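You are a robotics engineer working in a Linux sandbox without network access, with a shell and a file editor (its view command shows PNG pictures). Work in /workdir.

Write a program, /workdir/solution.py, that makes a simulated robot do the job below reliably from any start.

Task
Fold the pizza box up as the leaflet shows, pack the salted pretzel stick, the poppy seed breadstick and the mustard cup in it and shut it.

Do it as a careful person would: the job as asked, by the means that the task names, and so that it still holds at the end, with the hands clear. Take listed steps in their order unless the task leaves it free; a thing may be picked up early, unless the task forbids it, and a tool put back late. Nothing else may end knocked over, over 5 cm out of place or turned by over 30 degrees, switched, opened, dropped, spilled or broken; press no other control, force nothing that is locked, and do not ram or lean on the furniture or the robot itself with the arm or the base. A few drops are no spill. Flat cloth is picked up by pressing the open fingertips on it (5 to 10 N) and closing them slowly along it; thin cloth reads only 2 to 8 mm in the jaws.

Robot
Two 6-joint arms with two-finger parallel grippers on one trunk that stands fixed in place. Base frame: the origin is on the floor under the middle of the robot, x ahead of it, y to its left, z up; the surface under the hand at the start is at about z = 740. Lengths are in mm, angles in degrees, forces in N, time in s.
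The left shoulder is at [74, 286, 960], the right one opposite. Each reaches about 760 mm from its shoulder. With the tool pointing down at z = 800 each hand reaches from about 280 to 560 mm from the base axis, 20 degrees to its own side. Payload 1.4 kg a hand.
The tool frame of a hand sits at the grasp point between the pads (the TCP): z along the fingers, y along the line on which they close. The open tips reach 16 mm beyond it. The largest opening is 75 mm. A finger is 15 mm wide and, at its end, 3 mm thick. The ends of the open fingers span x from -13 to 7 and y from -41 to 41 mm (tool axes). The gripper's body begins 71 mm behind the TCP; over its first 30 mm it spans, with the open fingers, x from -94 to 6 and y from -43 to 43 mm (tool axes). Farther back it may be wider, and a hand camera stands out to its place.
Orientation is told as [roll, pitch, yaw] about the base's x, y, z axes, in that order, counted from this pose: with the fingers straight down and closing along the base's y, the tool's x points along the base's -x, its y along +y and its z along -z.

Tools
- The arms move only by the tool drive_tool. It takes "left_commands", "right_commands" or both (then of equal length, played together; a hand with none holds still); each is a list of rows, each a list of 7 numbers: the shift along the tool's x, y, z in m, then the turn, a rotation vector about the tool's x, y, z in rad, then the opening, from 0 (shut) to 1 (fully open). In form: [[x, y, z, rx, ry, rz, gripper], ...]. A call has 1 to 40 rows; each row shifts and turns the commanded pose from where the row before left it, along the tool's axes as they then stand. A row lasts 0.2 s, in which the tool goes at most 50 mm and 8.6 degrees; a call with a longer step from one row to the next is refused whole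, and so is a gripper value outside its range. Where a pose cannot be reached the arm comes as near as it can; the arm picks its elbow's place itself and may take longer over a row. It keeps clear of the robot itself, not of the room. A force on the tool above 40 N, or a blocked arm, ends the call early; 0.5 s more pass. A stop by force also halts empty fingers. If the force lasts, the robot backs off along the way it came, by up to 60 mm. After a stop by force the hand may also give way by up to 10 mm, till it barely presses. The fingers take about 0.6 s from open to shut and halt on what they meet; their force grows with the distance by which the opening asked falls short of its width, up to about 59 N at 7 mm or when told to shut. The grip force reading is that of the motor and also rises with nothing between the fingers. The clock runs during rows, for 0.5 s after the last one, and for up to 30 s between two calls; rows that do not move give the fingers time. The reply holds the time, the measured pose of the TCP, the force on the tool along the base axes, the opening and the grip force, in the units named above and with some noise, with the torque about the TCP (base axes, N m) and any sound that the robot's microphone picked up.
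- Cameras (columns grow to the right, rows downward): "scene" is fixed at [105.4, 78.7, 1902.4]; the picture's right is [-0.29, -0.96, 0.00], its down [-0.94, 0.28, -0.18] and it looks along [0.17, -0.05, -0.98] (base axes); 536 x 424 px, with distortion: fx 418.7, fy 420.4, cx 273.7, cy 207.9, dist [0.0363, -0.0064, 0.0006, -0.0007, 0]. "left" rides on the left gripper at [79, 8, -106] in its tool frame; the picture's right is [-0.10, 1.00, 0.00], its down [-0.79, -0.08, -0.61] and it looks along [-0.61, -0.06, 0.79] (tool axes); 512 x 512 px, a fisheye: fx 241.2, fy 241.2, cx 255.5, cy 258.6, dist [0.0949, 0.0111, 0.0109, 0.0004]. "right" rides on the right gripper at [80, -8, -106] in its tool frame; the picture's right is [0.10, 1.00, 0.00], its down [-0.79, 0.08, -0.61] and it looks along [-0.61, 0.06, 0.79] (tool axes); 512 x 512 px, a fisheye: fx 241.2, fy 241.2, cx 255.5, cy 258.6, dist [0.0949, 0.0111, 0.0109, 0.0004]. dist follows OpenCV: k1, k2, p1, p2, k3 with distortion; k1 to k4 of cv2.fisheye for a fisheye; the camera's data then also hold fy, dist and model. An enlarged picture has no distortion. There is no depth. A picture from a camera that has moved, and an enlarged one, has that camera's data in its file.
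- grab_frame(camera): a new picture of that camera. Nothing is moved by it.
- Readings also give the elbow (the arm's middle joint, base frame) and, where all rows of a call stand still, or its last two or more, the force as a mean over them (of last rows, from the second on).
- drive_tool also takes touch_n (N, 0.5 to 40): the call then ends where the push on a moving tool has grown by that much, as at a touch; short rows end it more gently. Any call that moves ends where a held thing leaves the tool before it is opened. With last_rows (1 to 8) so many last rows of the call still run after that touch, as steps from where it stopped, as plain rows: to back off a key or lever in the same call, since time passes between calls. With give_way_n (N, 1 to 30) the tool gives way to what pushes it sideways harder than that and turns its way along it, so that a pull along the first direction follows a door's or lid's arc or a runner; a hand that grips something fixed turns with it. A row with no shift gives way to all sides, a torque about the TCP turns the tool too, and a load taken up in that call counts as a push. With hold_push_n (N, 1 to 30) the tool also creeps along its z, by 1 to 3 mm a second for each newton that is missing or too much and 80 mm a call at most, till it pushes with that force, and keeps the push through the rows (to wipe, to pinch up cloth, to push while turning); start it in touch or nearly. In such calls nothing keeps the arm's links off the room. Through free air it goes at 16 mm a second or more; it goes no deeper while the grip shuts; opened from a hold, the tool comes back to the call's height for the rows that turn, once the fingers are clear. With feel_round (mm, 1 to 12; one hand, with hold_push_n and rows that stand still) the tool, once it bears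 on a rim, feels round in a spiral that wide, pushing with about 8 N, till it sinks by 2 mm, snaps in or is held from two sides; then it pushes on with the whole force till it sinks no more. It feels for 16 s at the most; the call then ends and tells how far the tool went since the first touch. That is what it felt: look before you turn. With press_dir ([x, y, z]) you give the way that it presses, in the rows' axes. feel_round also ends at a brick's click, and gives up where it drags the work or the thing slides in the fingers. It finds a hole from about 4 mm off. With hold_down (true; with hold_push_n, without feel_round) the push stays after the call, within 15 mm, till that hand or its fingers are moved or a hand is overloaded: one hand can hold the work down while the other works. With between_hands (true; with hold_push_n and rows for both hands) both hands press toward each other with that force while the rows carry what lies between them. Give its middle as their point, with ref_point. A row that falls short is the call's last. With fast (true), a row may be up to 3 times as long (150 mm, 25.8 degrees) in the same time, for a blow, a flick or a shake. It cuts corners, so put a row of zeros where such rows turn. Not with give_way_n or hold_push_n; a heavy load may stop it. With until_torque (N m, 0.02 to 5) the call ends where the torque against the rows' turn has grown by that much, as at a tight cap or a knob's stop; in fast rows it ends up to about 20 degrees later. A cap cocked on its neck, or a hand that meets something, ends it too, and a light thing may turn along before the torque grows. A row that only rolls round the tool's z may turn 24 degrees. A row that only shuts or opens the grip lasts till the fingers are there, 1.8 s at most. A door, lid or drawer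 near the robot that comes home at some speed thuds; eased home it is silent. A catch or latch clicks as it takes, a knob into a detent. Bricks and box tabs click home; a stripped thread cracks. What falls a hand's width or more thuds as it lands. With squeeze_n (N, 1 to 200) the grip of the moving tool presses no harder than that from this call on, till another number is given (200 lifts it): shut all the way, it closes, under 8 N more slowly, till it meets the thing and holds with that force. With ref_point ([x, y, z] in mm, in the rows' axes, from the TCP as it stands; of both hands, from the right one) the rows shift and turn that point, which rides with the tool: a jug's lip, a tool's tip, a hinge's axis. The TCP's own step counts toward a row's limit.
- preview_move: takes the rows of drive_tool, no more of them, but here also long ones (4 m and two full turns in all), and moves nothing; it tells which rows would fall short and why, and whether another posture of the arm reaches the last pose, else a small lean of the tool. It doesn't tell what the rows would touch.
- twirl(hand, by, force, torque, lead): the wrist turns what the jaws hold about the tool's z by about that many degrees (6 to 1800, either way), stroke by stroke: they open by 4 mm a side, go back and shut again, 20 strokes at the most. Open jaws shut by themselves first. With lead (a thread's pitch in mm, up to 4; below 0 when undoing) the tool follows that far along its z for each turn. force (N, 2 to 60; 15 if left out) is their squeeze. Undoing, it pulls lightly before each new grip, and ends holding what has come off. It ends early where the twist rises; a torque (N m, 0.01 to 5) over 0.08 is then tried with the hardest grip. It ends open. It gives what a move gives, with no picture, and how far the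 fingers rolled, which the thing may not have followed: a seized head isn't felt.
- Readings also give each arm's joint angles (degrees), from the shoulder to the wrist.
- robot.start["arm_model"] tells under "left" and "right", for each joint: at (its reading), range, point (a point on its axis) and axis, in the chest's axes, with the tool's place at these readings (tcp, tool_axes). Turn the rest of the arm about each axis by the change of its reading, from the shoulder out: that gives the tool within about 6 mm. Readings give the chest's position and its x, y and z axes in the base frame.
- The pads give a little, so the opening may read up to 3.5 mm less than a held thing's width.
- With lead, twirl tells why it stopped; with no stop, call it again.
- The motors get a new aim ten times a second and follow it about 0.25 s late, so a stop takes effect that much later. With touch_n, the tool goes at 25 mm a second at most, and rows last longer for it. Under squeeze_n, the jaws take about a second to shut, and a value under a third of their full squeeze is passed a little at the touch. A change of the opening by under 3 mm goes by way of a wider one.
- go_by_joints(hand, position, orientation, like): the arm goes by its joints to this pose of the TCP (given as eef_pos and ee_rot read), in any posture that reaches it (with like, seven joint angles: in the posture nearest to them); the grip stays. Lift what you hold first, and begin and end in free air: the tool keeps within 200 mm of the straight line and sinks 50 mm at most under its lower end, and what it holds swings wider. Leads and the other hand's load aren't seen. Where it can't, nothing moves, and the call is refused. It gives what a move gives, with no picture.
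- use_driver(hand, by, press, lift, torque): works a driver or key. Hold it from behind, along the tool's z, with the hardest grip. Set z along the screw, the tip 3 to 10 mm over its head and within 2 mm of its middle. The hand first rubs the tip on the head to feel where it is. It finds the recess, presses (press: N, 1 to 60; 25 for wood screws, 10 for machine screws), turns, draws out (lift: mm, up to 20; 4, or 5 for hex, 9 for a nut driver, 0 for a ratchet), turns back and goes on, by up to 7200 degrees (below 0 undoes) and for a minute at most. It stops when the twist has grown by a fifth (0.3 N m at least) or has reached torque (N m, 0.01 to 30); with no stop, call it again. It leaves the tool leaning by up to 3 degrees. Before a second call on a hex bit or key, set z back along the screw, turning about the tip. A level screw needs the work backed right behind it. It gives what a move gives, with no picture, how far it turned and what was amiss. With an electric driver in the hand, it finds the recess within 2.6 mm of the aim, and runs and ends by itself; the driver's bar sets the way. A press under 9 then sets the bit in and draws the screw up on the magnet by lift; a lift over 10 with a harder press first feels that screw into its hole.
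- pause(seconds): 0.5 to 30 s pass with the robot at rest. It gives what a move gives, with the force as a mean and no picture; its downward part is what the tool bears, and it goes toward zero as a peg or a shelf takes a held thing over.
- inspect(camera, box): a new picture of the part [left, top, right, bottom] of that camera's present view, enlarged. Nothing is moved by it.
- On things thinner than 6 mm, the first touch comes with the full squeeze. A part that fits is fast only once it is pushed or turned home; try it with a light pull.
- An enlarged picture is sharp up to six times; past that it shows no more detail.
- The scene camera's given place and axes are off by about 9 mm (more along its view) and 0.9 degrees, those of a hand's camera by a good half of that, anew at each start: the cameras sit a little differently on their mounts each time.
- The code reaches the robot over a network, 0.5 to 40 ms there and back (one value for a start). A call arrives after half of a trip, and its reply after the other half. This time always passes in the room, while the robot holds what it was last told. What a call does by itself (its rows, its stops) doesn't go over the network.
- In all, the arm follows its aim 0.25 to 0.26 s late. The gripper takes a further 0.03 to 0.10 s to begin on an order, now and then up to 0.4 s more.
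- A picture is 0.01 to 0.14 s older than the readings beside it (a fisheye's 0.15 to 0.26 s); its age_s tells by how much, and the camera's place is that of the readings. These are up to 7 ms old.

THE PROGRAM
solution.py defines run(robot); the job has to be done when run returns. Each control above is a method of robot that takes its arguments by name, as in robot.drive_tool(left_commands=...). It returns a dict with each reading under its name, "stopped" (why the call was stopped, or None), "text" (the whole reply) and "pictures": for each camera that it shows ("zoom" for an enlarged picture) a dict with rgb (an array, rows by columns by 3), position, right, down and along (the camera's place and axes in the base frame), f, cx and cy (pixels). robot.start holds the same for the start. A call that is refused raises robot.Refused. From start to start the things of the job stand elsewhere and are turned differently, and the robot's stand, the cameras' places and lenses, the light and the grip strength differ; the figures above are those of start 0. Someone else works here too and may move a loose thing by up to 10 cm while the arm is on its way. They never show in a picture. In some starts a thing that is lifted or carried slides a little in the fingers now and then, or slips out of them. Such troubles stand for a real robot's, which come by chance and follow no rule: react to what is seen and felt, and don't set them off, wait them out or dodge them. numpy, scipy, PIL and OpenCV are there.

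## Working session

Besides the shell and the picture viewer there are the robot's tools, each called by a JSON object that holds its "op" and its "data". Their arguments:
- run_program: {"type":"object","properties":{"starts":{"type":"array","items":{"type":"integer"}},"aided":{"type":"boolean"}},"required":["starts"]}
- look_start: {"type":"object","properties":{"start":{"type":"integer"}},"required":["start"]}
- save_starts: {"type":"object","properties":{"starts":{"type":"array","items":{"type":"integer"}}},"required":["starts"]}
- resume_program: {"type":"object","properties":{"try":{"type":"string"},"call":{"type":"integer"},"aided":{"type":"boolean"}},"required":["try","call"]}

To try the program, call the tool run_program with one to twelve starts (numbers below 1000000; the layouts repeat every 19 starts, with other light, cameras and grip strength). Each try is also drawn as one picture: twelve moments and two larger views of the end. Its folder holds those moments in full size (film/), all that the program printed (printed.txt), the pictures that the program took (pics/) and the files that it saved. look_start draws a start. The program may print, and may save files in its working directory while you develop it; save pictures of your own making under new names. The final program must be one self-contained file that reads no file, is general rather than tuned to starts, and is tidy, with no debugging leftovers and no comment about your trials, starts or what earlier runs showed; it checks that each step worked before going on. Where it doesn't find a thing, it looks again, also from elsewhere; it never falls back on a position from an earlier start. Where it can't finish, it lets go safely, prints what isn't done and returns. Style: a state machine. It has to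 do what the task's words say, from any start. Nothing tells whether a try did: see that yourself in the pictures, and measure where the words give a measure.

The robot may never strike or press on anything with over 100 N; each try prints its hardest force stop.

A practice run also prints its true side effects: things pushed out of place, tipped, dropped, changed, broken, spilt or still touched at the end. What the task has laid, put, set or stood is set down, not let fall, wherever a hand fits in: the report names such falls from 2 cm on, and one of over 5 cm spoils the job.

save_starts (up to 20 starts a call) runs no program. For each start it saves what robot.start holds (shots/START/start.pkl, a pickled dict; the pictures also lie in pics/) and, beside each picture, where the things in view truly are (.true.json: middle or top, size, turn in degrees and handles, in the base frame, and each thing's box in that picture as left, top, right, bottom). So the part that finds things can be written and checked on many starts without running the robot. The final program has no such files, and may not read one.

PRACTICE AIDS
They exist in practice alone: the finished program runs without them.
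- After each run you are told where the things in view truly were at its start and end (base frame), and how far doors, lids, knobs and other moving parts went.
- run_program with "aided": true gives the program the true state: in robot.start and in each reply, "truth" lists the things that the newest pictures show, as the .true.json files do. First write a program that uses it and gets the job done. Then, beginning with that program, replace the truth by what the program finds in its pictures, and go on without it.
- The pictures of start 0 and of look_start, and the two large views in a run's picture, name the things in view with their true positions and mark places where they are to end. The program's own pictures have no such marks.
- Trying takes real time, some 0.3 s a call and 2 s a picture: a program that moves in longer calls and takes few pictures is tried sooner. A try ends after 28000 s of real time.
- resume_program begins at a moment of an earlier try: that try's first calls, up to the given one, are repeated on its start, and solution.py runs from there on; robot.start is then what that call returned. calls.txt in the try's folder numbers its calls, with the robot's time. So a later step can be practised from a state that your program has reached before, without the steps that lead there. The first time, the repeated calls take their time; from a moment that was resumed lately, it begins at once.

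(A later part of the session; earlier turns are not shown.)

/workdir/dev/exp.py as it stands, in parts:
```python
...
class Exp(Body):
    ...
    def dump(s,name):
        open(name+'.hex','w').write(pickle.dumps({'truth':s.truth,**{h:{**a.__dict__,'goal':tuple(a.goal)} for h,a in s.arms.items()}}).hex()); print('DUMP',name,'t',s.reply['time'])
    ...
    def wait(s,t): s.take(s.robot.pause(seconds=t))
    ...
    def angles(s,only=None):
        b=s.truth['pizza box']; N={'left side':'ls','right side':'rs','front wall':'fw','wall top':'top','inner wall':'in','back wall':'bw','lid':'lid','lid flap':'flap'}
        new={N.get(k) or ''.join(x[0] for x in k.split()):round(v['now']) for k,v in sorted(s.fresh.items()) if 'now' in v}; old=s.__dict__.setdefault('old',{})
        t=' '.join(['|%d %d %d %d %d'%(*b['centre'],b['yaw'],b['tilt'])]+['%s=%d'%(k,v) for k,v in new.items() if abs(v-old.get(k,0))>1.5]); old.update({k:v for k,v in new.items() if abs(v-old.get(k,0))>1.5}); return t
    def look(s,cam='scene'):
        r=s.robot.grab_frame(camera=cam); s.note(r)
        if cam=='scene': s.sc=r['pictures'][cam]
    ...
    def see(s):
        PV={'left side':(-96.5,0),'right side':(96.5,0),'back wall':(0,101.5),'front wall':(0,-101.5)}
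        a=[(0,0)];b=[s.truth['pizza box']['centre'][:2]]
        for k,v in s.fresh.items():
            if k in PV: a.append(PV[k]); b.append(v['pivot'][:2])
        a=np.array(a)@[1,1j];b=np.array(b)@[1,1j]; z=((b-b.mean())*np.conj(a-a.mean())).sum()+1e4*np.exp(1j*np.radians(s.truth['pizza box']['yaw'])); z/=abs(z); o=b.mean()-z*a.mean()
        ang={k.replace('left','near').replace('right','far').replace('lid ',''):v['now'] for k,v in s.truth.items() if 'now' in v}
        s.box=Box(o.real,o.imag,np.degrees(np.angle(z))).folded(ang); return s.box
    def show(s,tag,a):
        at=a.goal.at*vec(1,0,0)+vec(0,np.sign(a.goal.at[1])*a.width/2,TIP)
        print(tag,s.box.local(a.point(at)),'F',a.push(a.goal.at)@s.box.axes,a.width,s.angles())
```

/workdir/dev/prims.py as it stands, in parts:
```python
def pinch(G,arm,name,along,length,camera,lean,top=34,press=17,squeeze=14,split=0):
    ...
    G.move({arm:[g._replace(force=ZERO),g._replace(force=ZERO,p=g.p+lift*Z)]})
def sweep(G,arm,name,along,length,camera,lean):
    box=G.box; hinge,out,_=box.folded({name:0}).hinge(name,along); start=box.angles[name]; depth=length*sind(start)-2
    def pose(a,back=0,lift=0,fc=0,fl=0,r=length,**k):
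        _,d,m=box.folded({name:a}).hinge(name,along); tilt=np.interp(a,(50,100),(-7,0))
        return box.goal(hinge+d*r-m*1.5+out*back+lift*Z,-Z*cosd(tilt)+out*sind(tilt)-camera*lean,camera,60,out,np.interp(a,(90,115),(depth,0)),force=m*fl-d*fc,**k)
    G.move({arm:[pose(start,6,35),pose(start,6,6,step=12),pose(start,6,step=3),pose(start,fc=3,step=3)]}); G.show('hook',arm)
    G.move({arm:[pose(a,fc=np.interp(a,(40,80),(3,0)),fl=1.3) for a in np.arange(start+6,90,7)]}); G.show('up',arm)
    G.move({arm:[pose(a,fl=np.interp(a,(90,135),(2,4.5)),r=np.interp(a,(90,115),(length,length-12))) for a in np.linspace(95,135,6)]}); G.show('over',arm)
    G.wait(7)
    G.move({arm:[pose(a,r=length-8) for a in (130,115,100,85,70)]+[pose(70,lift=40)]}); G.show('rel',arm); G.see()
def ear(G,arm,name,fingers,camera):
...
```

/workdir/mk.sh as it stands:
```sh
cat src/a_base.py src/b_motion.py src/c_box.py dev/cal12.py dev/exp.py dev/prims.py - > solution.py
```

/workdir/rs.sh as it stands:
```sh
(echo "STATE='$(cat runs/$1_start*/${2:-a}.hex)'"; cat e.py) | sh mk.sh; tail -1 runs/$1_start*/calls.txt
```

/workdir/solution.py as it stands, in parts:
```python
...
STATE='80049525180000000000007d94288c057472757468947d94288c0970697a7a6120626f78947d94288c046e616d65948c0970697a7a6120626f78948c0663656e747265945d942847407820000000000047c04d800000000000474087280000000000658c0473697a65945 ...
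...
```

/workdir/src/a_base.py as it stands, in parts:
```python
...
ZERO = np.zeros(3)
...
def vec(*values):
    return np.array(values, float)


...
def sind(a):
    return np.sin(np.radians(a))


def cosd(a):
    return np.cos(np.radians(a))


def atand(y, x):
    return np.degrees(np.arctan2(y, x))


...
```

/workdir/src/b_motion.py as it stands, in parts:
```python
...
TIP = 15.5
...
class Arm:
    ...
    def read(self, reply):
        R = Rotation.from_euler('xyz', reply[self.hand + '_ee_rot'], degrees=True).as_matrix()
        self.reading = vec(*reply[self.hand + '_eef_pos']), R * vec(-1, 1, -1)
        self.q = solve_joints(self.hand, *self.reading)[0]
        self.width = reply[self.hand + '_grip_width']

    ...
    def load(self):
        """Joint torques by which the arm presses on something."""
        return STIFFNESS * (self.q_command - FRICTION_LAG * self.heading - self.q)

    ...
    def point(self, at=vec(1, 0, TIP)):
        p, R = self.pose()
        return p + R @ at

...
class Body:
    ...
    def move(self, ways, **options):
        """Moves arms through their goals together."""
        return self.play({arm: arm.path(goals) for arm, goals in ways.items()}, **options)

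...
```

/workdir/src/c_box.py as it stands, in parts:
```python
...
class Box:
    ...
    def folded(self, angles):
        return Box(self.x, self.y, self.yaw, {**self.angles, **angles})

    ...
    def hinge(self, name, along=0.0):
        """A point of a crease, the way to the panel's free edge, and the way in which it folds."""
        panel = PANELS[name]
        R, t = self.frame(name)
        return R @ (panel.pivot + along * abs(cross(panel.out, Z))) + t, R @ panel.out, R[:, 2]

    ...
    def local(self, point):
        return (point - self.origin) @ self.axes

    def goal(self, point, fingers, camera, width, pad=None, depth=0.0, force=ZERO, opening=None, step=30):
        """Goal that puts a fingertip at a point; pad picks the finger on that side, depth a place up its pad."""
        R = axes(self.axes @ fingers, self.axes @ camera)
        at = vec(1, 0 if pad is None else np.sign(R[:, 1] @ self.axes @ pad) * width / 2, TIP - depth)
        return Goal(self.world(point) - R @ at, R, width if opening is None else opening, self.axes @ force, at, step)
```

{"op": "resume_program", "data": {"try": "039_start12", "call": 9, "aided": true}}

```text
start 12: the program crashed; ended at 99 s after 58 calls; force stops 1, the hardest at 40 N; side effects: none; picture: runs/040_start12/film.png
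truly, at the start (base frame, mm): pizza box middle [417.0, -61.0, 741.0], turned 6.0 degrees; salted pretzel stick middle [316.0, -386.0, 766.0], turned 55.0 degrees; pizza box inside top [417.0, -59.0, 743.0], turned 6.0 degrees; poppy seed breadstick middle [372.0, -429.0, 766.0], turned 50.0 degrees; mustard cup middle [230.0, 421.0, 755.0], turned 170.0 degrees; pizza box left front ear middle [309.0, -200.0, 741.0], turned to -0.0 degrees (shut 90.0, open 0.0); pizza box inner wall middle [436.0, -245.0, 741.0], turned to 0.0 degrees (shut 90.0, open 0.0); pizza box wall top middle [433.0, -217.0, 741.0], turned to -0.0 degrees (shut 90.0, open 0.0); pizza box front wall middle [430.0, -188.0, 741.0], turned to -0.0 degrees (shut 90.0, open 0.0); white serving board middle [344.0, -408.0, 746.0], turned -37.0 degrees; pizza box lid flap middle [381.0, 304.0, 741.0], turned to 0.0 degrees (shut 90.0, open 0.0); pizza box left side middle [296.0, -73.0, 741.0], turned to 0.0 degrees (shut 90.0, open 0.0); pizza box left lid wing middle [281.0, 179.0, 741.0], turned to 0.0 degrees (shut 90.0, open 0.0); pizza box right front ear middle [551.0, -176.0, 741.0], turned to -0.0 degrees (shut 90.0, open 0.0); pizza box lid middle [393.0, 187.0, 741.0], turned to 0.0 degrees (shut 90.0, open 0.0); pizza box left back ear middle [283.0, 53.0, 741.0], turned to 0.0 degrees (shut 90.0, open 0.0)
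truly, at the end (base frame, mm): pizza box middle [387.0, -59.0, 741.0], turned 4.0 degrees; salted pretzel stick middle [316.0, -386.0, 766.0], turned 55.0 degrees; pizza box inside top [387.0, -57.0, 743.0], turned 4.0 degrees; poppy seed breadstick middle [372.0, -429.0, 766.0], turned 50.0 degrees; mustard cup middle [230.0, 421.0, 755.0], turned 170.0 degrees; pizza box left front ear middle [274.0, -195.0, 742.0], turned to 0.1 degrees (shut 90.0, open 0.0); pizza box back wall middle [377.0, 68.0, 742.0], turned to 0.0 degrees (shut 90.0, open 0.0); pizza box left back ear middle [256.0, 58.0, 742.0], turned to 0.1 degrees (shut 90.0, open 0.0); pizza box front wall middle [396.0, -186.0, 742.0], turned to 0.0 degrees (shut 90.0, open 0.0); pizza box wall top middle [398.0, -215.0, 742.0], turned to -0.0 degrees (shut 90.0, open 0.0); pizza box right back ear middle [499.0, 76.0, 742.0], turned to 0.1 degrees (shut 90.0, open 0.0); pizza box left side middle [265.0, -68.0, 742.0], turned to 0.0 degrees (shut 90.0, open 0.0); pizza box inner wall middle [400.0, -243.0, 742.0], turned to -0.0 degrees (shut 90.0, open 0.0); pizza box right side middle [508.0, -50.0, 742.0], turned to 0.0 degrees (shut 90.0, open 0.0); pizza box lid middle [368.0, 190.0, 742.0], turned to -0.0 degrees (shut 90.0, open 0.0); pizza box left lid wing middle [256.0, 185.0, 742.0], turned to 0.0 degrees (shut 90.0, open 0.0)
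truly, parts that move: pizza box left front ear turns from 90 (shut) to 0 (open) degrees: -0 at the start, -0 to 0.1 on the way, 0.1 at the end; pizza box inner wall turns from 90 (shut) to 0 (open) degrees: 0 at the start, 0 to 0 on the way, -0 at the end; pizza box wall top turns from 90 (shut) to 0 (open) degrees: -0 at the start, -0 to -0 on the way, -0 at the end; pizza box front wall turns from 90 (shut) to 0 (open) degrees: -0 at the start, -0 to -0 on the way, 0 at the end; pizza box lid flap turns from 90 (shut) to 0 (open) degrees: 0 at the start, 0 to 0 on the way, 0 at the end; pizza box left side turns from 90 (shut) to 0 (open) degrees: 0 at the start, 0 to 7.4 on the way, 0 at the end; pizza box left lid wing turns from 90 (shut) to 0 (open) degrees: 0 at the start, 0 to 0 on the way, 0 at the end; pizza box right front ear turns from 90 (shut) to 0 (open) degrees: -0 at the start, -0 to -0 on the way, -0 at the end
 [  4.    0.9 -14.6] 33.6 |387 -59 741 4 0
tilt 0 [-77.2 -53.    3.5] F [  3.    1.2 -12.6] 9.1 |387 -59 741 4 0
tilt 39 [-76.8 -53.3   3.6] F [  2.9   1.4 -12.3] 0.0 |387 -59 741 4 0
tilt 38 [-77.  -53.    3.9] F [  3.2   1.3 -12.5] 0.0 |387 -59 741 4 0
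rel [-76.1 -49.1  47.9] F [ 0.2 -0.  -0.3] 75.0 |387 -59 741 4 0
hook [-147.5  -51.1    1. ] F [2.8 0.1 0.7] 60.4 |387 -59 741 4 0
up [-92.9 -47.8  55.9] F [0. 0. 0.] 60.0 |387 -59 741 4 0
over [-42.2 -46.   27.9] F [-0.3 -0.2  0.9] 60.0 |387 -59 741 4 0
rel [-115.7  -50.    92.9] F [ 0.2  0.1 -1.4] 60.0 |387 -59 741 4 0
shut [ 77.  -49.2   4.5] F [ -5.7  -0.5 -17.1] 68.6 |387 -58 741 4 0
tilt 0 [ 78.8 -48.7   6.1] F [ -2.3  -0.2 -11.6] 46.5 |387 -58 741 4 0
rel [ 77.9 -49.3  46.9] F [ 0.1 -0.  -0.1] 75.0 |387 -58 741 4 0
hook [146.4 -49.6   2.2] F [-2.7 -0.1 -0.3] 60.2 |387 -58 741 4 0
up [ 93.  -50.9  52.1] F [ 0.1  0.  -0.4] 60.0 |387 -58 741 4 0
over [ 27.2 -58.8  12.3] F [ 0.2  0.1 -0.7] 60.0 |387 -58 741 4 0
rel [114.8 -49.6  91.9] F [ 0.3 -0.  -0.6] 60.0 |387 -58 741 4 0
DUMP a t 83.1
over [128.4 -71.9  31. ] F [0. 0. 0.] 0.0 |387 -58 741 4 0
rel [ 131.6 -117.7   79.9] F [-0.1  0.   0.1] 0.0 |387 -58 741 4 0
!! 99.4 ['stopped in row 13 (right hand): the force on the tool passed its limit at 40 N (the readings are from after the stop); the commanded pose is now the measured one']
Traceback (most recent call last):
  File "solution.py", line 492, in run
    ear(G,R,'near front ear',vec(0,.2,-1),-Y)
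    ~~~^^^^^^^^^^^^^^^^^^^^^^^^^^^^^^^^^^^^^^
  File "solution.py", line 466, in ear
    G.move({arm:[pose(0,20,45),pose(0,20,step=15)]+[pose(a,fl=1) for a in np.linspace(0,135,10)]}); G.show('over',arm)
    ~~~~~~^^^^^^^^^^^^^^^^^^^^^^^^^^^^^^^^^^^^^^^^^^^^^^^^^^^^^^^^^^^^^^^^^^^^^^^^^^^^^^^^^^^^^^^^
  File "solution.py", line 269, in move
    return self.play({arm: arm.path(goals) for arm, goals in ways.items()}, **options)
           ~~~~~~~~~^^^^^^^^^^^^^^^^^^^^^^^^^^^^^^^^^^^^^^^^^^^^^^^^^^^^^^^^^^^^^^^^^^
  File "solution.py", line 294, in play
    raise Upset(self.reply['stopped'] or 'a pose was out of reach')
<run_path>.Upset: stopped in row 13 (right hand): the force on the tool passed its limit at 40 N (the readings are from after the stop); the commanded pose is now the measured one
```

```bash
cd /workdir && head -9 runs/040_start12/printed.txt | cut -c1-170
```

```text
shut [-76.2 -53.4   3.4] F [  5.9   0.7 -18.4] 69.7 |387 -59 741 4 0
tilt 13 [-76.1 -53.4   3.3] F [  5.8   0.4 -18.4] 69.2 |387 -59 741 4 0 ls=3
tilt 12 [-76.4 -53.8   3. ] F [  5.5   0.4 -17.7] 69.0 |387 -59 741 4 0 ls=7
tilt 0 [-76.2 -53.7   3.5] F [  5.2   0.5 -17. ] 62.3 |387 -59 741 4 0 ls=0
tilt 0 [-76.6 -53.9   3.6] F [  4.4   0.8 -15.4] 47.9 |387 -59 741 4 0
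tilt 0 [-76.8 -53.4   3.9] F [  4.    0.9 -14.6] 33.6 |387 -59 741 4 0
tilt 0 [-77.2 -53.    3.5] F [  3.    1.2 -12.6] 9.1 |387 -59 741 4 0
tilt 39 [-76.8 -53.3   3.6] F [  2.9   1.4 -12.3] 0.0 |387 -59 741 4 0
tilt 38 [-77.  -53.    3.9] F [  3.2   1.3 -12.5] 0.0 |387 -59 741 4 0
```

```bash
cd /workdir && cat > e.py <<'E'
def trial(G,arm,name,along,length,camera,lean,t0,ff,squeeze,slide,press=17):
    box=G.box; hinge,out,_=box.folded({name:0}).hinge(name,along); edge=hinge+out*length-1.5*Z; pin=edge-out*(76 if slide else 71)+3*Z
    def fingers(tilt): return -Z*cosd(tilt)+out*sind(tilt)-camera*lean
    def outer(back,lift,**k): return box.goal(edge+out*back+lift*Z,fingers(t0),camera,75,out,**k)
    def pose(tilt,width,force=ZERO,lift=0,**k): return box.goal(pin+lift*Z,fingers(tilt),camera,width,-out,force=force,**k)
    ang=lambda: G.truth[name.replace('near','left').replace('far','right')]['now']
    def st():
        s=np.sign(arm.goal.at[1]); i,o=[box.local(arm.point(vec(1,k*s*arm.width/2,TIP))) for k in (1,-1)]
        return ' %.1f/%.1f'%(ang(),o[2]-51.5*sind(ang()))
    push=-Z*press-out*ff
    if slide: G.move({arm:[outer(6,25),outer(6,8,step=20),outer(6,0,step=2.7,force=-Z*1.5),outer(0,0,step=3,force=-Z*2-out*4),outer(0,0,force=-Z*2-out*4),pose(t0,75,push)]})
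    else: G.move({arm:[pose(t0,75,lift=25),pose(t0,75,lift=9,step=20),pose(t0,75,step=2.3),pose(t0,75,push)]})
    G.move({arm:[pose(t0,73,push,opening=0)]*3},squeeze_n=squeeze); t=st()
    pin=edge-out*(arm.width+2)+3*Z; w=arm.width
    for a in (6,9,11.5,14):
        x,z=w-length+length*cosd(a),length*sind(a)-3
        G.move({arm:[pose(atand(z,x),np.hypot(x,z),push,opening=0)]}); 
        if ang()<a/2: t+=' X'; break
        t+=st()
    G.move({arm:[pose(3,75,-Z*5),pose(3,75),pose(0,75,lift=10),pose(0,75,lift=25)]}); G.see()
    print(lean,t0,ff,squeeze,slide,':',t,'r%.0f'%G.box.angles[name])
def run(robot):
    G=Exp(robot,STATE); R=G.R; L=G.L
    for i,(lean,t0,ff,sq,sl) in enumerate([(.25,-3.5,5,14,1),(.25,-3.5,5,14,0),(0,-3.5,5,14,1),(0,-3.5,5,14,0),(.12,-3.5,5,14,1),(.25,-3.5,5,10,1),(.25,-3.5,5,18,1),(.25,-6,5,14,1),(.25,-3.5,2,14,1),(.4,-3.5,5,14,1),(0,-3.5,5,9,1)]):
        for name in ('near side','far side')[:1+(lean>0)]: trial(G,R,name,-50,51.5,-Y,lean,t0,ff,sq,sl)
E
sh rs.sh 039
```

```text
137 156.6 s drive_tool
```

{"op": "resume_program", "data": {"try": "039_start12", "call": 9, "aided": true}}

```text
start 12: the program ran to its end; ended at 221 s after 258 calls; force stops 0; side effects: snack box is still touched; picture: runs/041_start12/film.png
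truly, at the start (base frame, mm): pizza box middle [417.0, -61.0, 741.0], turned 6.0 degrees; salted pretzel stick middle [316.0, -386.0, 766.0], turned 55.0 degrees; pizza box inside top [417.0, -59.0, 743.0], turned 6.0 degrees; poppy seed breadstick middle [372.0, -429.0, 766.0], turned 50.0 degrees; mustard cup middle [230.0, 421.0, 755.0], turned 170.0 degrees; pizza box left front ear middle [309.0, -200.0, 741.0], turned to -0.0 degrees (shut 90.0, open 0.0); pizza box inner wall middle [436.0, -245.0, 741.0], turned to 0.0 degrees (shut 90.0, open 0.0); pizza box wall top middle [433.0, -217.0, 741.0], turned to -0.0 degrees (shut 90.0, open 0.0); pizza box front wall middle [430.0, -188.0, 741.0], turned to -0.0 degrees (shut 90.0, open 0.0); white serving board middle [344.0, -408.0, 746.0], turned -37.0 degrees; pizza box lid flap middle [381.0, 304.0, 741.0], turned to 0.0 degrees (shut 90.0, open 0.0); pizza box left side middle [296.0, -73.0, 741.0], turned to 0.0 degrees (shut 90.0, open 0.0); pizza box left lid wing middle [281.0, 179.0, 741.0], turned to 0.0 degrees (shut 90.0, open 0.0); pizza box right front ear middle [551.0, -176.0, 741.0], turned to -0.0 degrees (shut 90.0, open 0.0); pizza box lid middle [393.0, 187.0, 741.0], turned to 0.0 degrees (shut 90.0, open 0.0); pizza box left back ear middle [283.0, 53.0, 741.0], turned to 0.0 degrees (shut 90.0, open 0.0)
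truly, at the end (base frame, mm): pizza box middle [389.0, -56.0, 741.0], turned 5.0 degrees; salted pretzel stick middle [316.0, -386.0, 766.0], turned 55.0 degrees; pizza box inside top [389.0, -55.0, 743.0], turned 5.0 degrees; poppy seed breadstick middle [372.0, -429.0, 766.0], turned 50.0 degrees; mustard cup middle [230.0, 421.0, 755.0], turned 170.0 degrees; pizza box back wall middle [378.0, 70.0, 741.0], turned to 0.1 degrees (shut 90.0, open 0.0); pizza box left side middle [267.0, -68.0, 742.0], turned to 0.1 degrees (shut 90.0, open 0.0); pizza box left front ear middle [279.0, -194.0, 742.0], turned to 0.0 degrees (shut 90.0, open 0.0); pizza box left back ear middle [256.0, 59.0, 742.0], turned to 0.2 degrees (shut 90.0, open 0.0); pizza box right back ear middle [499.0, 81.0, 742.0], turned to 0.2 degrees (shut 90.0, open 0.0); pizza box front wall middle [401.0, -183.0, 742.0], turned to 0.2 degrees (shut 90.0, open 0.0); pizza box right side middle [511.0, -45.0, 742.0], turned to 0.1 degrees (shut 90.0, open 0.0); pizza box wall top middle [403.0, -212.0, 742.0], turned to -0.0 degrees (shut 90.0, open 0.0); pizza box lid middle [366.0, 192.0, 742.0], turned to -0.1 degrees (shut 90.0, open 0.0); pizza box inner wall middle [406.0, -240.0, 742.0], turned to -0.0 degrees (shut 90.0, open 0.0); pizza box left lid wing middle [254.0, 185.0, 742.0], turned to 0.0 degrees (shut 90.0, open 0.0)
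truly, parts that move: pizza box left front ear turns from 90 (shut) to 0 (open) degrees: -0 at the start, -0 to -0 on the way, 0 at the end; pizza box inner wall turns from 90 (shut) to 0 (open) degrees: 0 at the start, 0 to 0 on the way, -0 at the end; pizza box wall top turns from 90 (shut) to 0 (open) degrees: -0 at the start, -0 to -0 on the way, -0 at the end; pizza box front wall turns from 90 (shut) to 0 (open) degrees: -0 at the start, -0 to 0.2 on the way, 0.2 at the end; pizza box lid flap turns from 90 (shut) to 0 (open) degrees: 0 at the start, 0 to 0 on the way, 0 at the end; pizza box left side turns from 90 (shut) to 0 (open) degrees: 0 at the start, 0 to 13.9 on the way, 0.1 at the end; pizza box left lid wing turns from 90 (shut) to 0 (open) degrees: 0 at the start, 0 to 0 on the way, 0 at the end; pizza box right front ear turns from 90 (shut) to 0 (open) degrees: -0 at the start, -0 to 0.2 on the way, 0.2 at the end
0.25 -3.5 5 14 1 :  0.1/0.9 5.5/0.7 8.8/1.1 10.7/0.7 13.0/0.8 r0
0.25 -3.5 5 14 1 :  0.1/2.6 5.9/1.5 8.8/2.8 11.4/2.4 14.1/2.8 r0
0.25 -3.5 5 14 0 :  0.1/1.1 5.5/1.0 8.8/1.0 11.2/0.8 13.3/1.2 r0
0.25 -3.5 5 14 0 :  0.0/2.2 5.6/2.4 9.2/2.6 11.5/2.7 14.3/2.9 r0
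0 -3.5 5 14 1 :  0.1/-0.1 5.5/-0.2 8.4/-0.1 11.4/-0.0 13.0/-0.1 r0
0 -3.5 5 14 0 :  0.1/-0.0 5.5/-0.2 8.9/-0.2 11.1/-0.0 13.9/0.0 r0
0.12 -3.5 5 14 1 :  0.1/0.4 5.2/0.4 8.5/0.6 10.8/0.4 13.5/0.5 r0
0.12 -3.5 5 14 1 :  0.1/2.3 6.1/2.3 9.1/1.4 11.4/1.6 13.9/2.5 r0
0.25 -3.5 5 10 1 :  0.1/1.0 X r0
0.25 -3.5 5 10 1 :  0.1/2.4 6.0/2.1 9.7/2.6 11.6/2.2 14.3/2.7 r0
0.25 -3.5 5 18 1 :  0.1/1.1 5.1/1.0 8.2/1.0 10.4/1.2 13.0/1.0 r0
0.25 -3.5 5 18 1 :  0.1/2.5 6.1/1.6 9.5/2.6 11.4/2.7 13.8/2.9 r0
0.25 -6 5 14 1 :  0.1/1.3 5.2/0.7 8.7/1.0 11.1/0.9 13.5/1.1 r0
0.25 -6 5 14 1 :  0.0/2.6 6.1/2.7 8.9/3.0 11.4/2.8 13.9/2.7 r0
0.25 -3.5 2 14 1 :  0.1/1.4 6.1/1.0 8.9/1.2 11.2/1.0 13.4/1.1 r0
0.25 -3.5 2 14 1 :  0.1/2.5 6.2/2.9 9.2/2.8 11.4/2.9 13.9/2.9 r0
0.4 -3.5 5 14 1 :  0.1/1.7 5.9/1.7 8.6/1.5 X r0
0.4 -3.5 5 14 1 :  0.1/1.7 6.6/2.2 9.4/3.0 11.6/3.4 X r0
0 -3.5 5 9 1 :  0.1/-0.1 5.6/-0.2 9.3/0.2 11.4/-0.0 13.5/0.0 r0
```

```bash
cd /workdir; cat > e.py <<'E'
def run(robot):
    G=Exp(robot,STATE); R=G.R; L=G.L
    pinch(G,R,'near side',-60,51.5,-Y,0)
    sweep(G,R,'near side',-60,51.5,-Y,.25); G.look('right')
    pinch(G,R,'far side',-70,51.5,-Y,0)
    sweep(G,R,'far side',-60,51.5,-Y,.4)
    G.dump('a')
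    if min(G.box.angles['near side'],G.box.angles['far side'])<50: return
    ear(G,R,'far front ear',vec(.1,.2,-1),-Y)
    ear(G,R,'near front ear',vec(0,.2,-1),-Y)
    G.look(); G.dump('b')
E
sh rs.sh 039
```

```text
137 156.6 s drive_tool
```

{"op": "resume_program", "data": {"try": "039_start12", "call": 9, "aided": true}}

```text
start 12: the program ran to its end; ended at 79 s after 37 calls; force stops 0; side effects: snack box is still touched; picture: runs/042_start12/film.png
truly, at the start (base frame, mm): pizza box middle [417.0, -61.0, 741.0], turned 6.0 degrees; salted pretzel stick middle [316.0, -386.0, 766.0], turned 55.0 degrees; pizza box inside top [417.0, -59.0, 743.0], turned 6.0 degrees; poppy seed breadstick middle [372.0, -429.0, 766.0], turned 50.0 degrees; mustard cup middle [230.0, 421.0, 755.0], turned 170.0 degrees; pizza box left front ear middle [309.0, -200.0, 741.0], turned to -0.0 degrees (shut 90.0, open 0.0); pizza box inner wall middle [436.0, -245.0, 741.0], turned to 0.0 degrees (shut 90.0, open 0.0); pizza box wall top middle [433.0, -217.0, 741.0], turned to -0.0 degrees (shut 90.0, open 0.0); pizza box front wall middle [430.0, -188.0, 741.0], turned to -0.0 degrees (shut 90.0, open 0.0); white serving board middle [344.0, -408.0, 746.0], turned -37.0 degrees; pizza box lid flap middle [381.0, 304.0, 741.0], turned to 0.0 degrees (shut 90.0, open 0.0); pizza box left side middle [296.0, -73.0, 741.0], turned to 0.0 degrees (shut 90.0, open 0.0); pizza box left lid wing middle [281.0, 179.0, 741.0], turned to 0.0 degrees (shut 90.0, open 0.0); pizza box right front ear middle [551.0, -176.0, 741.0], turned to -0.0 degrees (shut 90.0, open 0.0); pizza box lid middle [393.0, 187.0, 741.0], turned to 0.0 degrees (shut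 90.0, open 0.0); pizza box left back ear middle [283.0, 53.0, 741.0], turned to 0.0 degrees (shut 90.0, open 0.0)
truly, at the end (base frame, mm): pizza box middle [380.0, -59.0, 741.0], turned 2.0 degrees; salted pretzel stick middle [316.0, -386.0, 766.0], turned 55.0 degrees; pizza box inside top [380.0, -57.0, 743.0], turned 2.0 degrees; poppy seed breadstick middle [372.0, -429.0, 766.0], turned 50.0 degrees; mustard cup middle [230.0, 421.0, 755.0], turned 170.0 degrees; pizza box back wall middle [376.0, 68.0, 741.0], turned to 0.1 degrees (shut 90.0, open 0.0); pizza box right side middle [501.0, -56.0, 745.0], turned to 8.9 degrees (shut 90.0, open 0.0); pizza box right front ear middle [505.0, -183.0, 745.0], turned to 0.0 degrees (shut 90.0, open 0.0); pizza box left back ear middle [255.0, 64.0, 748.0], turned to 0.1 degrees (shut 90.0, open 0.0); pizza box right back ear middle [498.0, 71.0, 745.0], turned to 0.1 degrees (shut 90.0, open 0.0); pizza box left side middle [258.0, -63.0, 748.0], turned to 14.9 degrees (shut 90.0, open 0.0); pizza box front wall middle [383.0, -186.0, 742.0], turned to 0.1 degrees (shut 90.0, open 0.0); pizza box wall top middle [384.0, -215.0, 742.0], turned to -0.0 degrees (shut 90.0, open 0.0); pizza box lid middle [372.0, 190.0, 742.0], turned to -0.1 degrees (shut 90.0, open 0.0); pizza box inner wall middle [385.0, -244.0, 742.0], turned to -0.0 degrees (shut 90.0, open 0.0); pizza box left lid wing middle [260.0, 190.0, 742.0], turned to 0.0 degrees (shut 90.0, open 0.0)
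truly, parts that move: pizza box left front ear turns from 90 (shut) to 0 (open) degrees: -0 at the start, -0 to -0 on the way, 0 at the end; pizza box inner wall turns from 90 (shut) to 0 (open) degrees: 0 at the start, 0 to 0 on the way, -0 at the end; pizza box wall top turns from 90 (shut) to 0 (open) degrees: -0 at the start, -0 to -0 on the way, -0 at the end; pizza box front wall turns from 90 (shut) to 0 (open) degrees: -0 at the start, -0 to 0.1 on the way, 0.1 at the end; pizza box lid flap turns from 90 (shut) to 0 (open) degrees: 0 at the start, 0 to 0 on the way, 0 at the end; pizza box left side turns from 90 (shut) to 0 (open) degrees: 0 at the start, 0 to 34.4 on the way, 14.9 at the end; pizza box left lid wing turns from 90 (shut) to 0 (open) degrees: 0 at the start, 0 to 0 on the way, 0 at the end; pizza box right front ear turns from 90 (shut) to 0 (open) degrees: -0 at the start, -0 to -0 on the way, 0 at the end
shut [-75.7 -59.2   2.4] F [  5.5   0.3 -16.2] 71.1 |386 -59 741 4 0
tilt 9 [-77.  -60.3   3.9] F [  5.9  -0.1 -17.1] 67.3 |386 -59 741 4 0 ls=34
rel [-75.6 -60.   48.6] F [ 0.2 -0.  -0.3] 74.7 |386 -59 741 4 0 ls=14
hook [-144.8  -58.3    1.6] F [2.5 0.  0.4] 60.2 |386 -59 741 4 0
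up [-92.3 -54.5  44.3] F [ 0.2  0.  -0.7] 60.0 |387 -59 741 4 0
over [-42.4 -56.5  28.5] F [-0.2 -0.1  0.6] 60.0 |387 -59 741 4 0
rel [-112.7  -56.6   80.8] F [ 0.1  0.3 -2.1] 60.0 |387 -59 741 4 0
shut [ 78.3 -67.6   4.3] F [ -5.9  -0.3 -17.5] 68.8 |387 -59 741 4 0
tilt 0 [ 79.1 -67.1   4.5] F [ -3.   -0.9 -12.2] 35.5 |387 -59 741 4 0 rs=8
rel [ 76.  -71.2  48.6] F [-0.1  0.1  0.4] 75.0 |387 -59 741 4 0
hook [145.5 -58.2   3.1] F [-2.5  0.2 -1.3] 60.2 |387 -59 741 4 0
up [ 92.9 -60.8  43.5] F [-0.2  0.3  0.3] 60.0 |380 -59 741 2 0
over [ 27.5 -70.8  11.7] F [ 0.   0.5 -0.5] 60.0 |380 -59 741 2 0
rel [113.7 -59.4  84.7] F [-0.   0.2  0. ] 60.0 |380 -59 741 2 0
DUMP a t 79.1
```

```bash
cd /workdir && python - <<'E'
s=open('dev/prims.py').read()
a=s.index("def sweep"); b=s.index("def ear")
s=s[:a]+'''def sweep(G,arm,name,along,length,camera,lean,slant=-15,split=0):
    box=G.box; hinge,out,_=box.folded({name:0}).hinge(name,along); start=box.angles[name]; depth=length*sind(start)-1
    def pose(a,back=0,lift=0,fc=0,fl=0,r=length,**k):
        _,d,m=box.folded({name:a}).hinge(name,along); tilt=np.interp(a,(50,100),(slant,0))
        return box.goal(hinge+d*r-m*1.5+out*back+lift*Z,-Z*cosd(tilt)+out*sind(tilt)-camera*lean,camera,60,out,np.interp(a,(35,60,90,115),(depth,20,20,0)),force=m*fl-d*fc,**k)
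    G.move({arm:[pose(start,6,35),pose(start,6,6,step=12),pose(start,6,step=3),pose(start,fc=5,step=3)]}); G.show('hook',arm)
    way=[pose(a,fc=np.interp(a,(45,80),(5,0)),fl=np.interp(a,(start,start+15,50,80),(0,3,3,2))) for a in np.arange(start+6,90,7)]
    for w in ([[w] for w in way] if split else [way]): G.move({arm:w}); G.show('up',arm)
    G.move({arm:[pose(a,fl=np.interp(a,(90,135),(2,4.5)),r=np.interp(a,(90,115),(length,length-12))) for a in np.linspace(95,135,6)]}); G.show('over',arm)
    G.wait(7)
    G.move({arm:[pose(a,r=length-8) for a in (130,115,100,85,70)]+[pose(70,lift=40)]}); G.show('rel',arm); G.see()
'''+s[b:]
open('dev/prims.py','w').write(s)
E
cat > e.py <<'E'
def run(robot):
    G=Exp(robot,STATE); R=G.R; L=G.L
    sweep(G,R,'far side',-60,51.5,-Y,.5,-12,1)
    sweep(G,R,'near side',-60,51.5,-Y,.25,-12,1)
    G.dump('a')
    if min(G.box.angles['near side'],G.box.angles['far side'])<50: return
    ear(G,R,'far front ear',vec(.1,.2,-1),-Y)
    ear(G,R,'near front ear',vec(0,.2,-1),-Y)
    G.look(); G.dump('b')
E
sh rs.sh 042
```

```text
46 79.1 s drive_tool
```

{"op": "resume_program", "data": {"try": "042_start12", "call": 37, "aided": true}}

```text
start 12: the program crashed; ended at 62 s after 1 calls; force stops 0; side effects: snack box is still touched; picture: runs/043_start12/film.png
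truly, at the start (base frame, mm): pizza box middle [417.0, -61.0, 741.0], turned 6.0 degrees; salted pretzel stick middle [316.0, -386.0, 766.0], turned 55.0 degrees; pizza box inside top [417.0, -59.0, 743.0], turned 6.0 degrees; poppy seed breadstick middle [372.0, -429.0, 766.0], turned 50.0 degrees; mustard cup middle [230.0, 421.0, 755.0], turned 170.0 degrees; pizza box left front ear middle [309.0, -200.0, 741.0], turned to -0.0 degrees (shut 90.0, open 0.0); pizza box inner wall middle [436.0, -245.0, 741.0], turned to 0.0 degrees (shut 90.0, open 0.0); pizza box wall top middle [433.0, -217.0, 741.0], turned to -0.0 degrees (shut 90.0, open 0.0); pizza box front wall middle [430.0, -188.0, 741.0], turned to -0.0 degrees (shut 90.0, open 0.0); white serving board middle [344.0, -408.0, 746.0], turned -37.0 degrees; pizza box lid flap middle [381.0, 304.0, 741.0], turned to 0.0 degrees (shut 90.0, open 0.0); pizza box left side middle [296.0, -73.0, 741.0], turned to 0.0 degrees (shut 90.0, open 0.0); pizza box left lid wing middle [281.0, 179.0, 741.0], turned to 0.0 degrees (shut 90.0, open 0.0); pizza box right front ear middle [551.0, -176.0, 741.0], turned to -0.0 degrees (shut 90.0, open 0.0); pizza box lid middle [393.0, 187.0, 741.0], turned to 0.0 degrees (shut 90.0, open 0.0); pizza box left back ear middle [283.0, 53.0, 741.0], turned to 0.0 degrees (shut 90.0, open 0.0)
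truly, at the end (base frame, mm): pizza box middle [387.0, -59.0, 741.0], turned 4.0 degrees; salted pretzel stick middle [316.0, -386.0, 766.0], turned 55.0 degrees; pizza box inside top [386.0, -57.0, 743.0], turned 4.0 degrees; poppy seed breadstick middle [372.0, -429.0, 766.0], turned 50.0 degrees; mustard cup middle [230.0, 421.0, 755.0], turned 170.0 degrees; pizza box back wall middle [377.0, 68.0, 741.0], turned to 0.1 degrees (shut 90.0, open 0.0); pizza box right front ear middle [517.0, -177.0, 745.0], turned to 0.0 degrees (shut 90.0, open 0.0); pizza box right side middle [508.0, -50.0, 745.0], turned to 8.0 degrees (shut 90.0, open 0.0); pizza box left back ear middle [257.0, 59.0, 748.0], turned to 0.1 degrees (shut 90.0, open 0.0); pizza box right back ear middle [499.0, 76.0, 745.0], turned to 0.1 degrees (shut 90.0, open 0.0); pizza box left side middle [266.0, -68.0, 748.0], turned to 14.9 degrees (shut 90.0, open 0.0); pizza box front wall middle [396.0, -186.0, 742.0], turned to 0.0 degrees (shut 90.0, open 0.0); pizza box wall top middle [398.0, -215.0, 742.0], turned to -0.0 degrees (shut 90.0, open 0.0); pizza box lid middle [368.0, 190.0, 742.0], turned to -0.1 degrees (shut 90.0, open 0.0); pizza box inner wall middle [400.0, -243.0, 742.0], turned to -0.0 degrees (shut 90.0, open 0.0); pizza box left lid wing middle [256.0, 185.0, 742.0], turned to 0.0 degrees (shut 90.0, open 0.0)
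truly, parts that move: pizza box left front ear turns from 90 (shut) to 0 (open) degrees: -0 at the start, -0 to -0 on the way, 0 at the end; pizza box inner wall turns from 90 (shut) to 0 (open) degrees: 0 at the start, 0 to 0 on the way, -0 at the end; pizza box wall top turns from 90 (shut) to 0 (open) degrees: -0 at the start, -0 to -0 on the way, -0 at the end; pizza box front wall turns from 90 (shut) to 0 (open) degrees: -0 at the start, -0 to 0.1 on the way, 0 at the end; pizza box lid flap turns from 90 (shut) to 0 (open) degrees: 0 at the start, 0 to 0 on the way, 0 at the end; pizza box left side turns from 90 (shut) to 0 (open) degrees: 0 at the start, 0 to 34.4 on the way, 14.9 at the end; pizza box left lid wing turns from 90 (shut) to 0 (open) degrees: 0 at the start, 0 to 0 on the way, 0 at the end; pizza box right front ear turns from 90 (shut) to 0 (open) degrees: -0 at the start, -0 to -0 on the way, 0 at the end
Traceback (most recent call last):
  File "solution.py", line 487, in run
    sweep(G,R,'far side',-60,51.5,-Y,.5,-12,1)
    ~~~~~^^^^^^^^^^^^^^^^^^^^^^^^^^^^^^^^^^^^^
  File "solution.py", line 456, in sweep
    G.move({arm:[pose(start,6,35),pose(start,6,6,step=12),pose(start,6,step=3),pose(start,fc=5,step=3)]}); G.show('hook',arm)
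    ~~~~~~^^^^^^^^^^^^^^^^^^^^^^^^^^^^^^^^^^^^^^^^^^^^^^^^^^^^^^^^^^^^^^^^^^^^^^^^^^^^^^^^^^^^^^^^^^^^^^^
  File "solution.py", line 269, in move
    return self.play({arm: arm.path(goals) for arm, goals in ways.items()}, **options)
           ~~~~~~~~~^^^^^^^^^^^^^^^^^^^^^^^^^^^^^^^^^^^^^^^^^^^^^^^^^^^^^^^^^^^^^^^^^^
  File "solution.py", line 285, in play
    self.take(self.robot.drive_tool(**self.cleared(batch), **options))
                                      ~~~~~~~~~~~~^^^^^^^
  File "solution.py", line 310, in cleared
    raise Upset(text)
<run_path>.Upset: right hand would fall short: row 2 (row 2: joint 4 at its end (1 is at the shoulder); short by 26.0 mm and 4.0 degrees; no clear posture reaches the last pose from here; it does with the tool turned by [0.0, -15.0, 0.0] degrees about the base axes)
```

{"op": "resume_program", "data": {"try": "042_start12", "call": 46, "aided": true}}

```text
start 12: the program ran to its end; ended at 125 s after 56 calls; force stops 0; side effects: snack box is still touched; picture: runs/044_start12/film.png
truly, at the start (base frame, mm): pizza box middle [417.0, -61.0, 741.0], turned 6.0 degrees; salted pretzel stick middle [316.0, -386.0, 766.0], turned 55.0 degrees; pizza box inside top [417.0, -59.0, 743.0], turned 6.0 degrees; poppy seed breadstick middle [372.0, -429.0, 766.0], turned 50.0 degrees; mustard cup middle [230.0, 421.0, 755.0], turned 170.0 degrees; pizza box left front ear middle [309.0, -200.0, 741.0], turned to -0.0 degrees (shut 90.0, open 0.0); pizza box inner wall middle [436.0, -245.0, 741.0], turned to 0.0 degrees (shut 90.0, open 0.0); pizza box wall top middle [433.0, -217.0, 741.0], turned to -0.0 degrees (shut 90.0, open 0.0); pizza box front wall middle [430.0, -188.0, 741.0], turned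 to -0.0 degrees (shut 90.0, open 0.0); white serving board middle [344.0, -408.0, 746.0], turned -37.0 degrees; pizza box lid flap middle [381.0, 304.0, 741.0], turned to 0.0 degrees (shut 90.0, open 0.0); pizza box left side middle [296.0, -73.0, 741.0], turned to 0.0 degrees (shut 90.0, open 0.0); pizza box left lid wing middle [281.0, 179.0, 741.0], turned to 0.0 degrees (shut 90.0, open 0.0); pizza box right front ear middle [551.0, -176.0, 741.0], turned to -0.0 degrees (shut 90.0, open 0.0); pizza box lid middle [393.0, 187.0, 741.0], turned to 0.0 degrees (shut 90.0, open 0.0); pizza box left back ear middle [283.0, 53.0, 741.0], turned to 0.0 degrees (shut 90.0, open 0.0)
truly, at the end (base frame, mm): pizza box middle [393.0, -56.0, 741.0], turned 7.0 degrees; salted pretzel stick middle [316.0, -386.0, 766.0], turned 55.0 degrees; pizza box inside top [393.0, -54.0, 743.0], turned 7.0 degrees; poppy seed breadstick middle [372.0, -429.0, 766.0], turned 50.0 degrees; mustard cup middle [230.0, 421.0, 755.0], turned 170.0 degrees; pizza box back wall middle [377.0, 70.0, 741.0], turned to 0.1 degrees (shut 90.0, open 0.0); pizza box left side middle [274.0, -71.0, 751.0], turned to 22.7 degrees (shut 90.0, open 0.0); pizza box left front ear middle [290.0, -198.0, 751.0], turned to -0.0 degrees (shut 90.0, open 0.0); pizza box left back ear middle [258.0, 55.0, 751.0], turned to 0.1 degrees (shut 90.0, open 0.0); pizza box right back ear middle [492.0, 85.0, 758.0], turned to 0.1 degrees (shut 90.0, open 0.0); pizza box right side middle [508.0, -41.0, 758.0], turned to 40.9 degrees (shut 90.0, open 0.0); pizza box front wall middle [409.0, -182.0, 742.0], turned to 0.1 degrees (shut 90.0, open 0.0); pizza box lid middle [362.0, 191.0, 742.0], turned to -0.1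 degrees (shut 90.0, open 0.0); pizza box wall top middle [413.0, -211.0, 742.0], turned to -0.0 degrees (shut 90.0, open 0.0); pizza box inner wall middle [417.0, -239.0, 742.0], turned to -0.0 degrees (shut 90.0, open 0.0); pizza box left lid wing middle [250.0, 181.0, 742.0], turned to 0.0 degrees (shut 90.0, open 0.0)
truly, parts that move: pizza box left front ear turns from 90 (shut) to 0 (open) degrees: -0 at the start, -0 to -0 on the way, -0 at the end; pizza box inner wall turns from 90 (shut) to 0 (open) degrees: 0 at the start, 0 to 0 on the way, -0 at the end; pizza box wall top turns from 90 (shut) to 0 (open) degrees: -0 at the start, -0 to -0 on the way, -0 at the end; pizza box front wall turns from 90 (shut) to 0 (open) degrees: -0 at the start, -0 to 0.1 on the way, 0.1 at the end; pizza box lid flap turns from 90 (shut) to 0 (open) degrees: 0 at the start, 0 to 0 on the way, 0 at the end; pizza box left side turns from 90 (shut) to 0 (open) degrees: 0 at the start, 0 to 47.7 on the way, 22.7 at the end; pizza box left lid wing turns from 90 (shut) to 0 (open) degrees: 0 at the start, 0 to 0 on the way, 0 at the end; pizza box right front ear turns from 90 (shut) to 0 (open) degrees: -0 at the start, -0 to -0 on the way, -0 at the end
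hook [144.2 -57.3   3.9] F [-4.5  0.2 -1.7] 60.4 |379 -59 741 1 0 ls=15 rs=10
up [143.4 -57.6   6.2] F [-5.1  0.1  0. ] 60.4 |379 -59 741 1 0 rs=12
up [141.2 -58.4  11.2] F [-5.6  0.1  1. ] 60.4 |378 -59 741 1 0 rs=18
up [136.3 -60.1  14.4] F [-5.8  0.2  1.5] 60.6 |375 -58 741 0 0 rs=22
up [132.6 -62.4  15.1] F [-5.8  0.5  1.6] 60.4 |372 -58 741 -1 0
up [130.5 -63.3  16.5] F [-6.1  0.8  1.2] 60.6 |371 -58 741 -1 0 rs=24
up [129.9 -64.   16. ] F [-6.   1.1  1.8] 60.6 |370 -58 741 -2 0
up [129.  -64.7  16.7] F [-5.8  1.4  2.2] 60.4 |370 -58 741 -2 0
up [127.7 -64.6  19.1] F [-5.5  1.6  2.6] 60.4 |369 -58 741 -2 0 rs=27
up [124.7 -65.3  22.7] F [-5.4  1.6  3.3] 60.4 |368 -58 741 -2 0 rs=31
up [121.3 -65.4  27.7] F [-5.   1.8  3.2] 60.4 |368 -58 741 -2 0 rs=38
up [117.7 -65.   31.9] F [-4.7  1.9  2.3] 60.4 |368 -58 741 -2 0 rs=44
over [ 96.9 -63.1  43. ] F [-5.7  1.  -4.2] 60.6 |367 -58 741 -2 0 rs=73
rel [113.6 -56.5  67.9] F [-0.5  0.6  1.1] 60.0 |367 -58 741 -2 0 rs=41
hook [-141.9  -59.7    0.6] F [3.7 0.  1. ] 60.4 |368 -58 741 -2 0
up [-140.   -60.     7.3] F [ 4.2  0.5 -0.2] 60.4 |369 -58 741 -2 0 ls=22
up [-137.4  -60.    12.7] F [4.7 0.5 0.7] 60.6 |369 -58 741 -2 0 ls=28
up [-131.6  -62.4   17.4] F [3.8 0.7 2.6] 60.4 |371 -58 741 -1 0 ls=34
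up [-130.1  -62.5   19.3] F [4.3 0.6 1.5] 60.4 |371 -58 741 -1 0 ls=37
up [-128.   -63.4   20.9] F [4.1 0.7 1.2] 60.4 |372 -58 741 -1 0 ls=39
up [-128.2  -63.6   20.9] F [4.1 0.7 1.3] 60.4 |372 -58 741 0 0
up [-127.7  -63.6   21.7] F [3.8 0.4 2.7] 60.4 |373 -58 741 0 0
up [-126.6  -63.8   23.5] F [3.8 0.1 3.8] 60.2 |373 -58 741 0 0 ls=42
up [-123.9  -64.9   26. ] F [3.8 0.4 3.1] 60.2 |374 -58 741 0 0 ls=44
up [-121.8  -65.    28.5] F [4.3 0.4 1.9] 60.4 |375 -58 741 0 0 ls=48
over [-104.   -76.7   26.5] F [ 6.6  0.8 -1.5] 60.6 |392 -56 741 7 0 ls=39
rel [-113.1  -56.4   71.1] F [-0.1  0.2 -0.5] 60.0 |393 -56 741 7 0 ls=23
DUMP a t 125.2
```

```bash
cd /workdir && sed -n '/^def run/,$p' runs/021_start12/solution.py | cut -c1-260; grep -v UNREACH runs/021_start12/printed.txt | cut -c1-150 | head -24
```

```text
def run(robot):
    G=Exp(robot); G.rebox(); at=G.at; R=G.R
    def sh(t): print(G.reply['right_grasp_force'],end=' '); G.show(t,R,X)
    n=X; H=vec(-96.5,0,1.5); Lp=51.5
    def T(t): return -Z*cosd(t)-n*sind(t)
    def F(th,t,w,dep,g=None,f=0): return at(H+Lp*(Z*sind(th)-n*cosd(th)),T(t),-Y,w if g is None else g,-n,depth=dep,width=w,force=-Z*f)
    def Q(th,g,r=30,f=0): return at(H+r*(Z*sind(th)-n*cosd(th)),T(th-90),-Y,g,force=-Z*f)
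    th=G.ang('left side')
    G.move({R:[at((-152,0,25),T(-15),-Y,45,-n),at((-149,0,1.5),T(-15),-Y,45,-n),at((-143,0,1.5),T(-15),-Y,40,-n)]},step=8,squeeze_n=200); sh('down')
    G.move({R:[F(th,-15,26,12,22),F(th+8,-15,20,14,14),F(th+20,-15,14,16,8),F(th+35,-15,10,18,0),F(65,-15,5,20,0),F(75,-15,3,20,0)]}); sh('fork')
    G.move({R:[Q(70,40)]*2}); sh('open'); G.rebox()
    for th in (90,90,105,112,118):
        prev=G.ang('left side')
        if prev<40: break
        p=max(72,prev)
        G.move({R:[Q(p,40),Q(p,0),Q(p,0)]})
        G.move({R:[Q(a,0,f=3) for a in np.linspace(p,th,4)]}); sh(th)
        if th==90 and prev>68: robot.pause(seconds=10)
        G.move({R:[Q(th-15,0),Q(th-18,40),Q(th-18,40)]}); sh('open'); G.rebox()
    G.take(robot.pause(seconds=20)); sh('end')
0.0 down [-103.1    1.    13.1] [-141.9    0.9    2.1] F [ 0.2 -0.3 -1.3] 40.3 |418 -60 741 6 0 ls=15
49.2 fork [-94.8   1.2  40.8] [-97.    1.2  40.1] F [ 0.3 -0.2 -4.1] 2.3 |432 -59 741 6 0 ls=69
0.1 open [-90.1  -1.5  37. ] [-128.    -1.7   23.1] F [ 0.9 -0.1 -1.5] 40.3 |440 -59 742 5 0 ls=32
0.1 end [-113.4   -1.5   37.2] [-151.3   -2.1   23.4] F [ 1.  -0.2 -1.8] 40.3 |440 -59 742 5 0 ls=32
```

```bash
cd /workdir; cat > t.py <<'E'
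import json,glob,numpy as np
for s in range(19):
    T={}
    for f in glob.glob(f'shots/{s}/pics/*.true.json')+glob.glob(f'shots/{s}/*.true.json'):
        d=json.load(open(f)); d=d if isinstance(d,list) else d.get('things',d)
        for x in d: T[x['name']]=x
    def g(n):
        x=T.get(n)
        return '%4d %4d %4d'%(*x['centre'][:2],x['yaw']) if x else '      -       '
    print(s,'box',g('pizza box'),'|board',g('white serving board'),'|cup',g('mustard cup')[:9],'|leaf',g('leaflet'))
print(T.keys()); print(T.get('leaflet'))
E
python t.py
```

```text
0 box  384  -91  -15 |board  454 -445 -177 |cup  282  421 |leaf       -       
1 box  328 -178    3 |board       -        |cup  423  388 |leaf       -       
2 box  516   -2   11 |board  421 -367  -57 |cup  508  462 |leaf       -       
3 box  342  -55   10 |board  350 -454   91 |cup  303  441 |leaf       -       
4 box  390 -101    3 |board  410 -492  119 |cup  472  352 |leaf       -       
5 box  478  -25  -26 |board  489 -411  104 |cup  523  475 |leaf       -       
6 box  475  -68   11 |board       -        |cup  480  383 |leaf       -       
7 box  317   -1 -177 |board  292 -527  161 |cup  292  266 |leaf       -       
8 box  391  -22   10 |board  437 -400 -108 |cup  556  392 |leaf       -       
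9 box  359  -74   17 |board       -        |cup  321  397 |leaf       -       
10 box  449  -63  -14 |board       -        |cup  461  394 |leaf       -       
11 box  409    7   16 |board  420 -394   41 |cup  575  519 |leaf       -       
12 box  417  -61    6 |board  344 -408  -37 |cup  230  421 |leaf       -       
13 box  492 -154   -2 |board  491 -474  -64 |cup  592  375 |leaf       -       
14 box  302 -114   -3 |board       -        |cup  399  386 |leaf       -       
15 box  506  108  180 |board       -        |cup  382  333 |leaf       -       
16 box  516  -12   22 |board  510 -359 -136 |cup  573  496 |leaf       -       
17 box  421   33  168 |board       -        |cup  348  276 |leaf       -       
18 box  414  -17    6 |board       -        |cup  546  460 |leaf       -       
dict_keys(['pizza box', 'salted pretzel stick', 'pizza box inside', 'poppy seed breadstick', 'mustard cup', 'pizza box left front ear', 'pizza box inner wall', 'pizza box wall top', 'pizza box front wall', 'pizza box left side', 'pizza box lid flap', 'pizza box right front ear', 'pizza box left lid wing', 'pizza box lid', 'pizza box right side', 'pizza box left back ear'])
None
```

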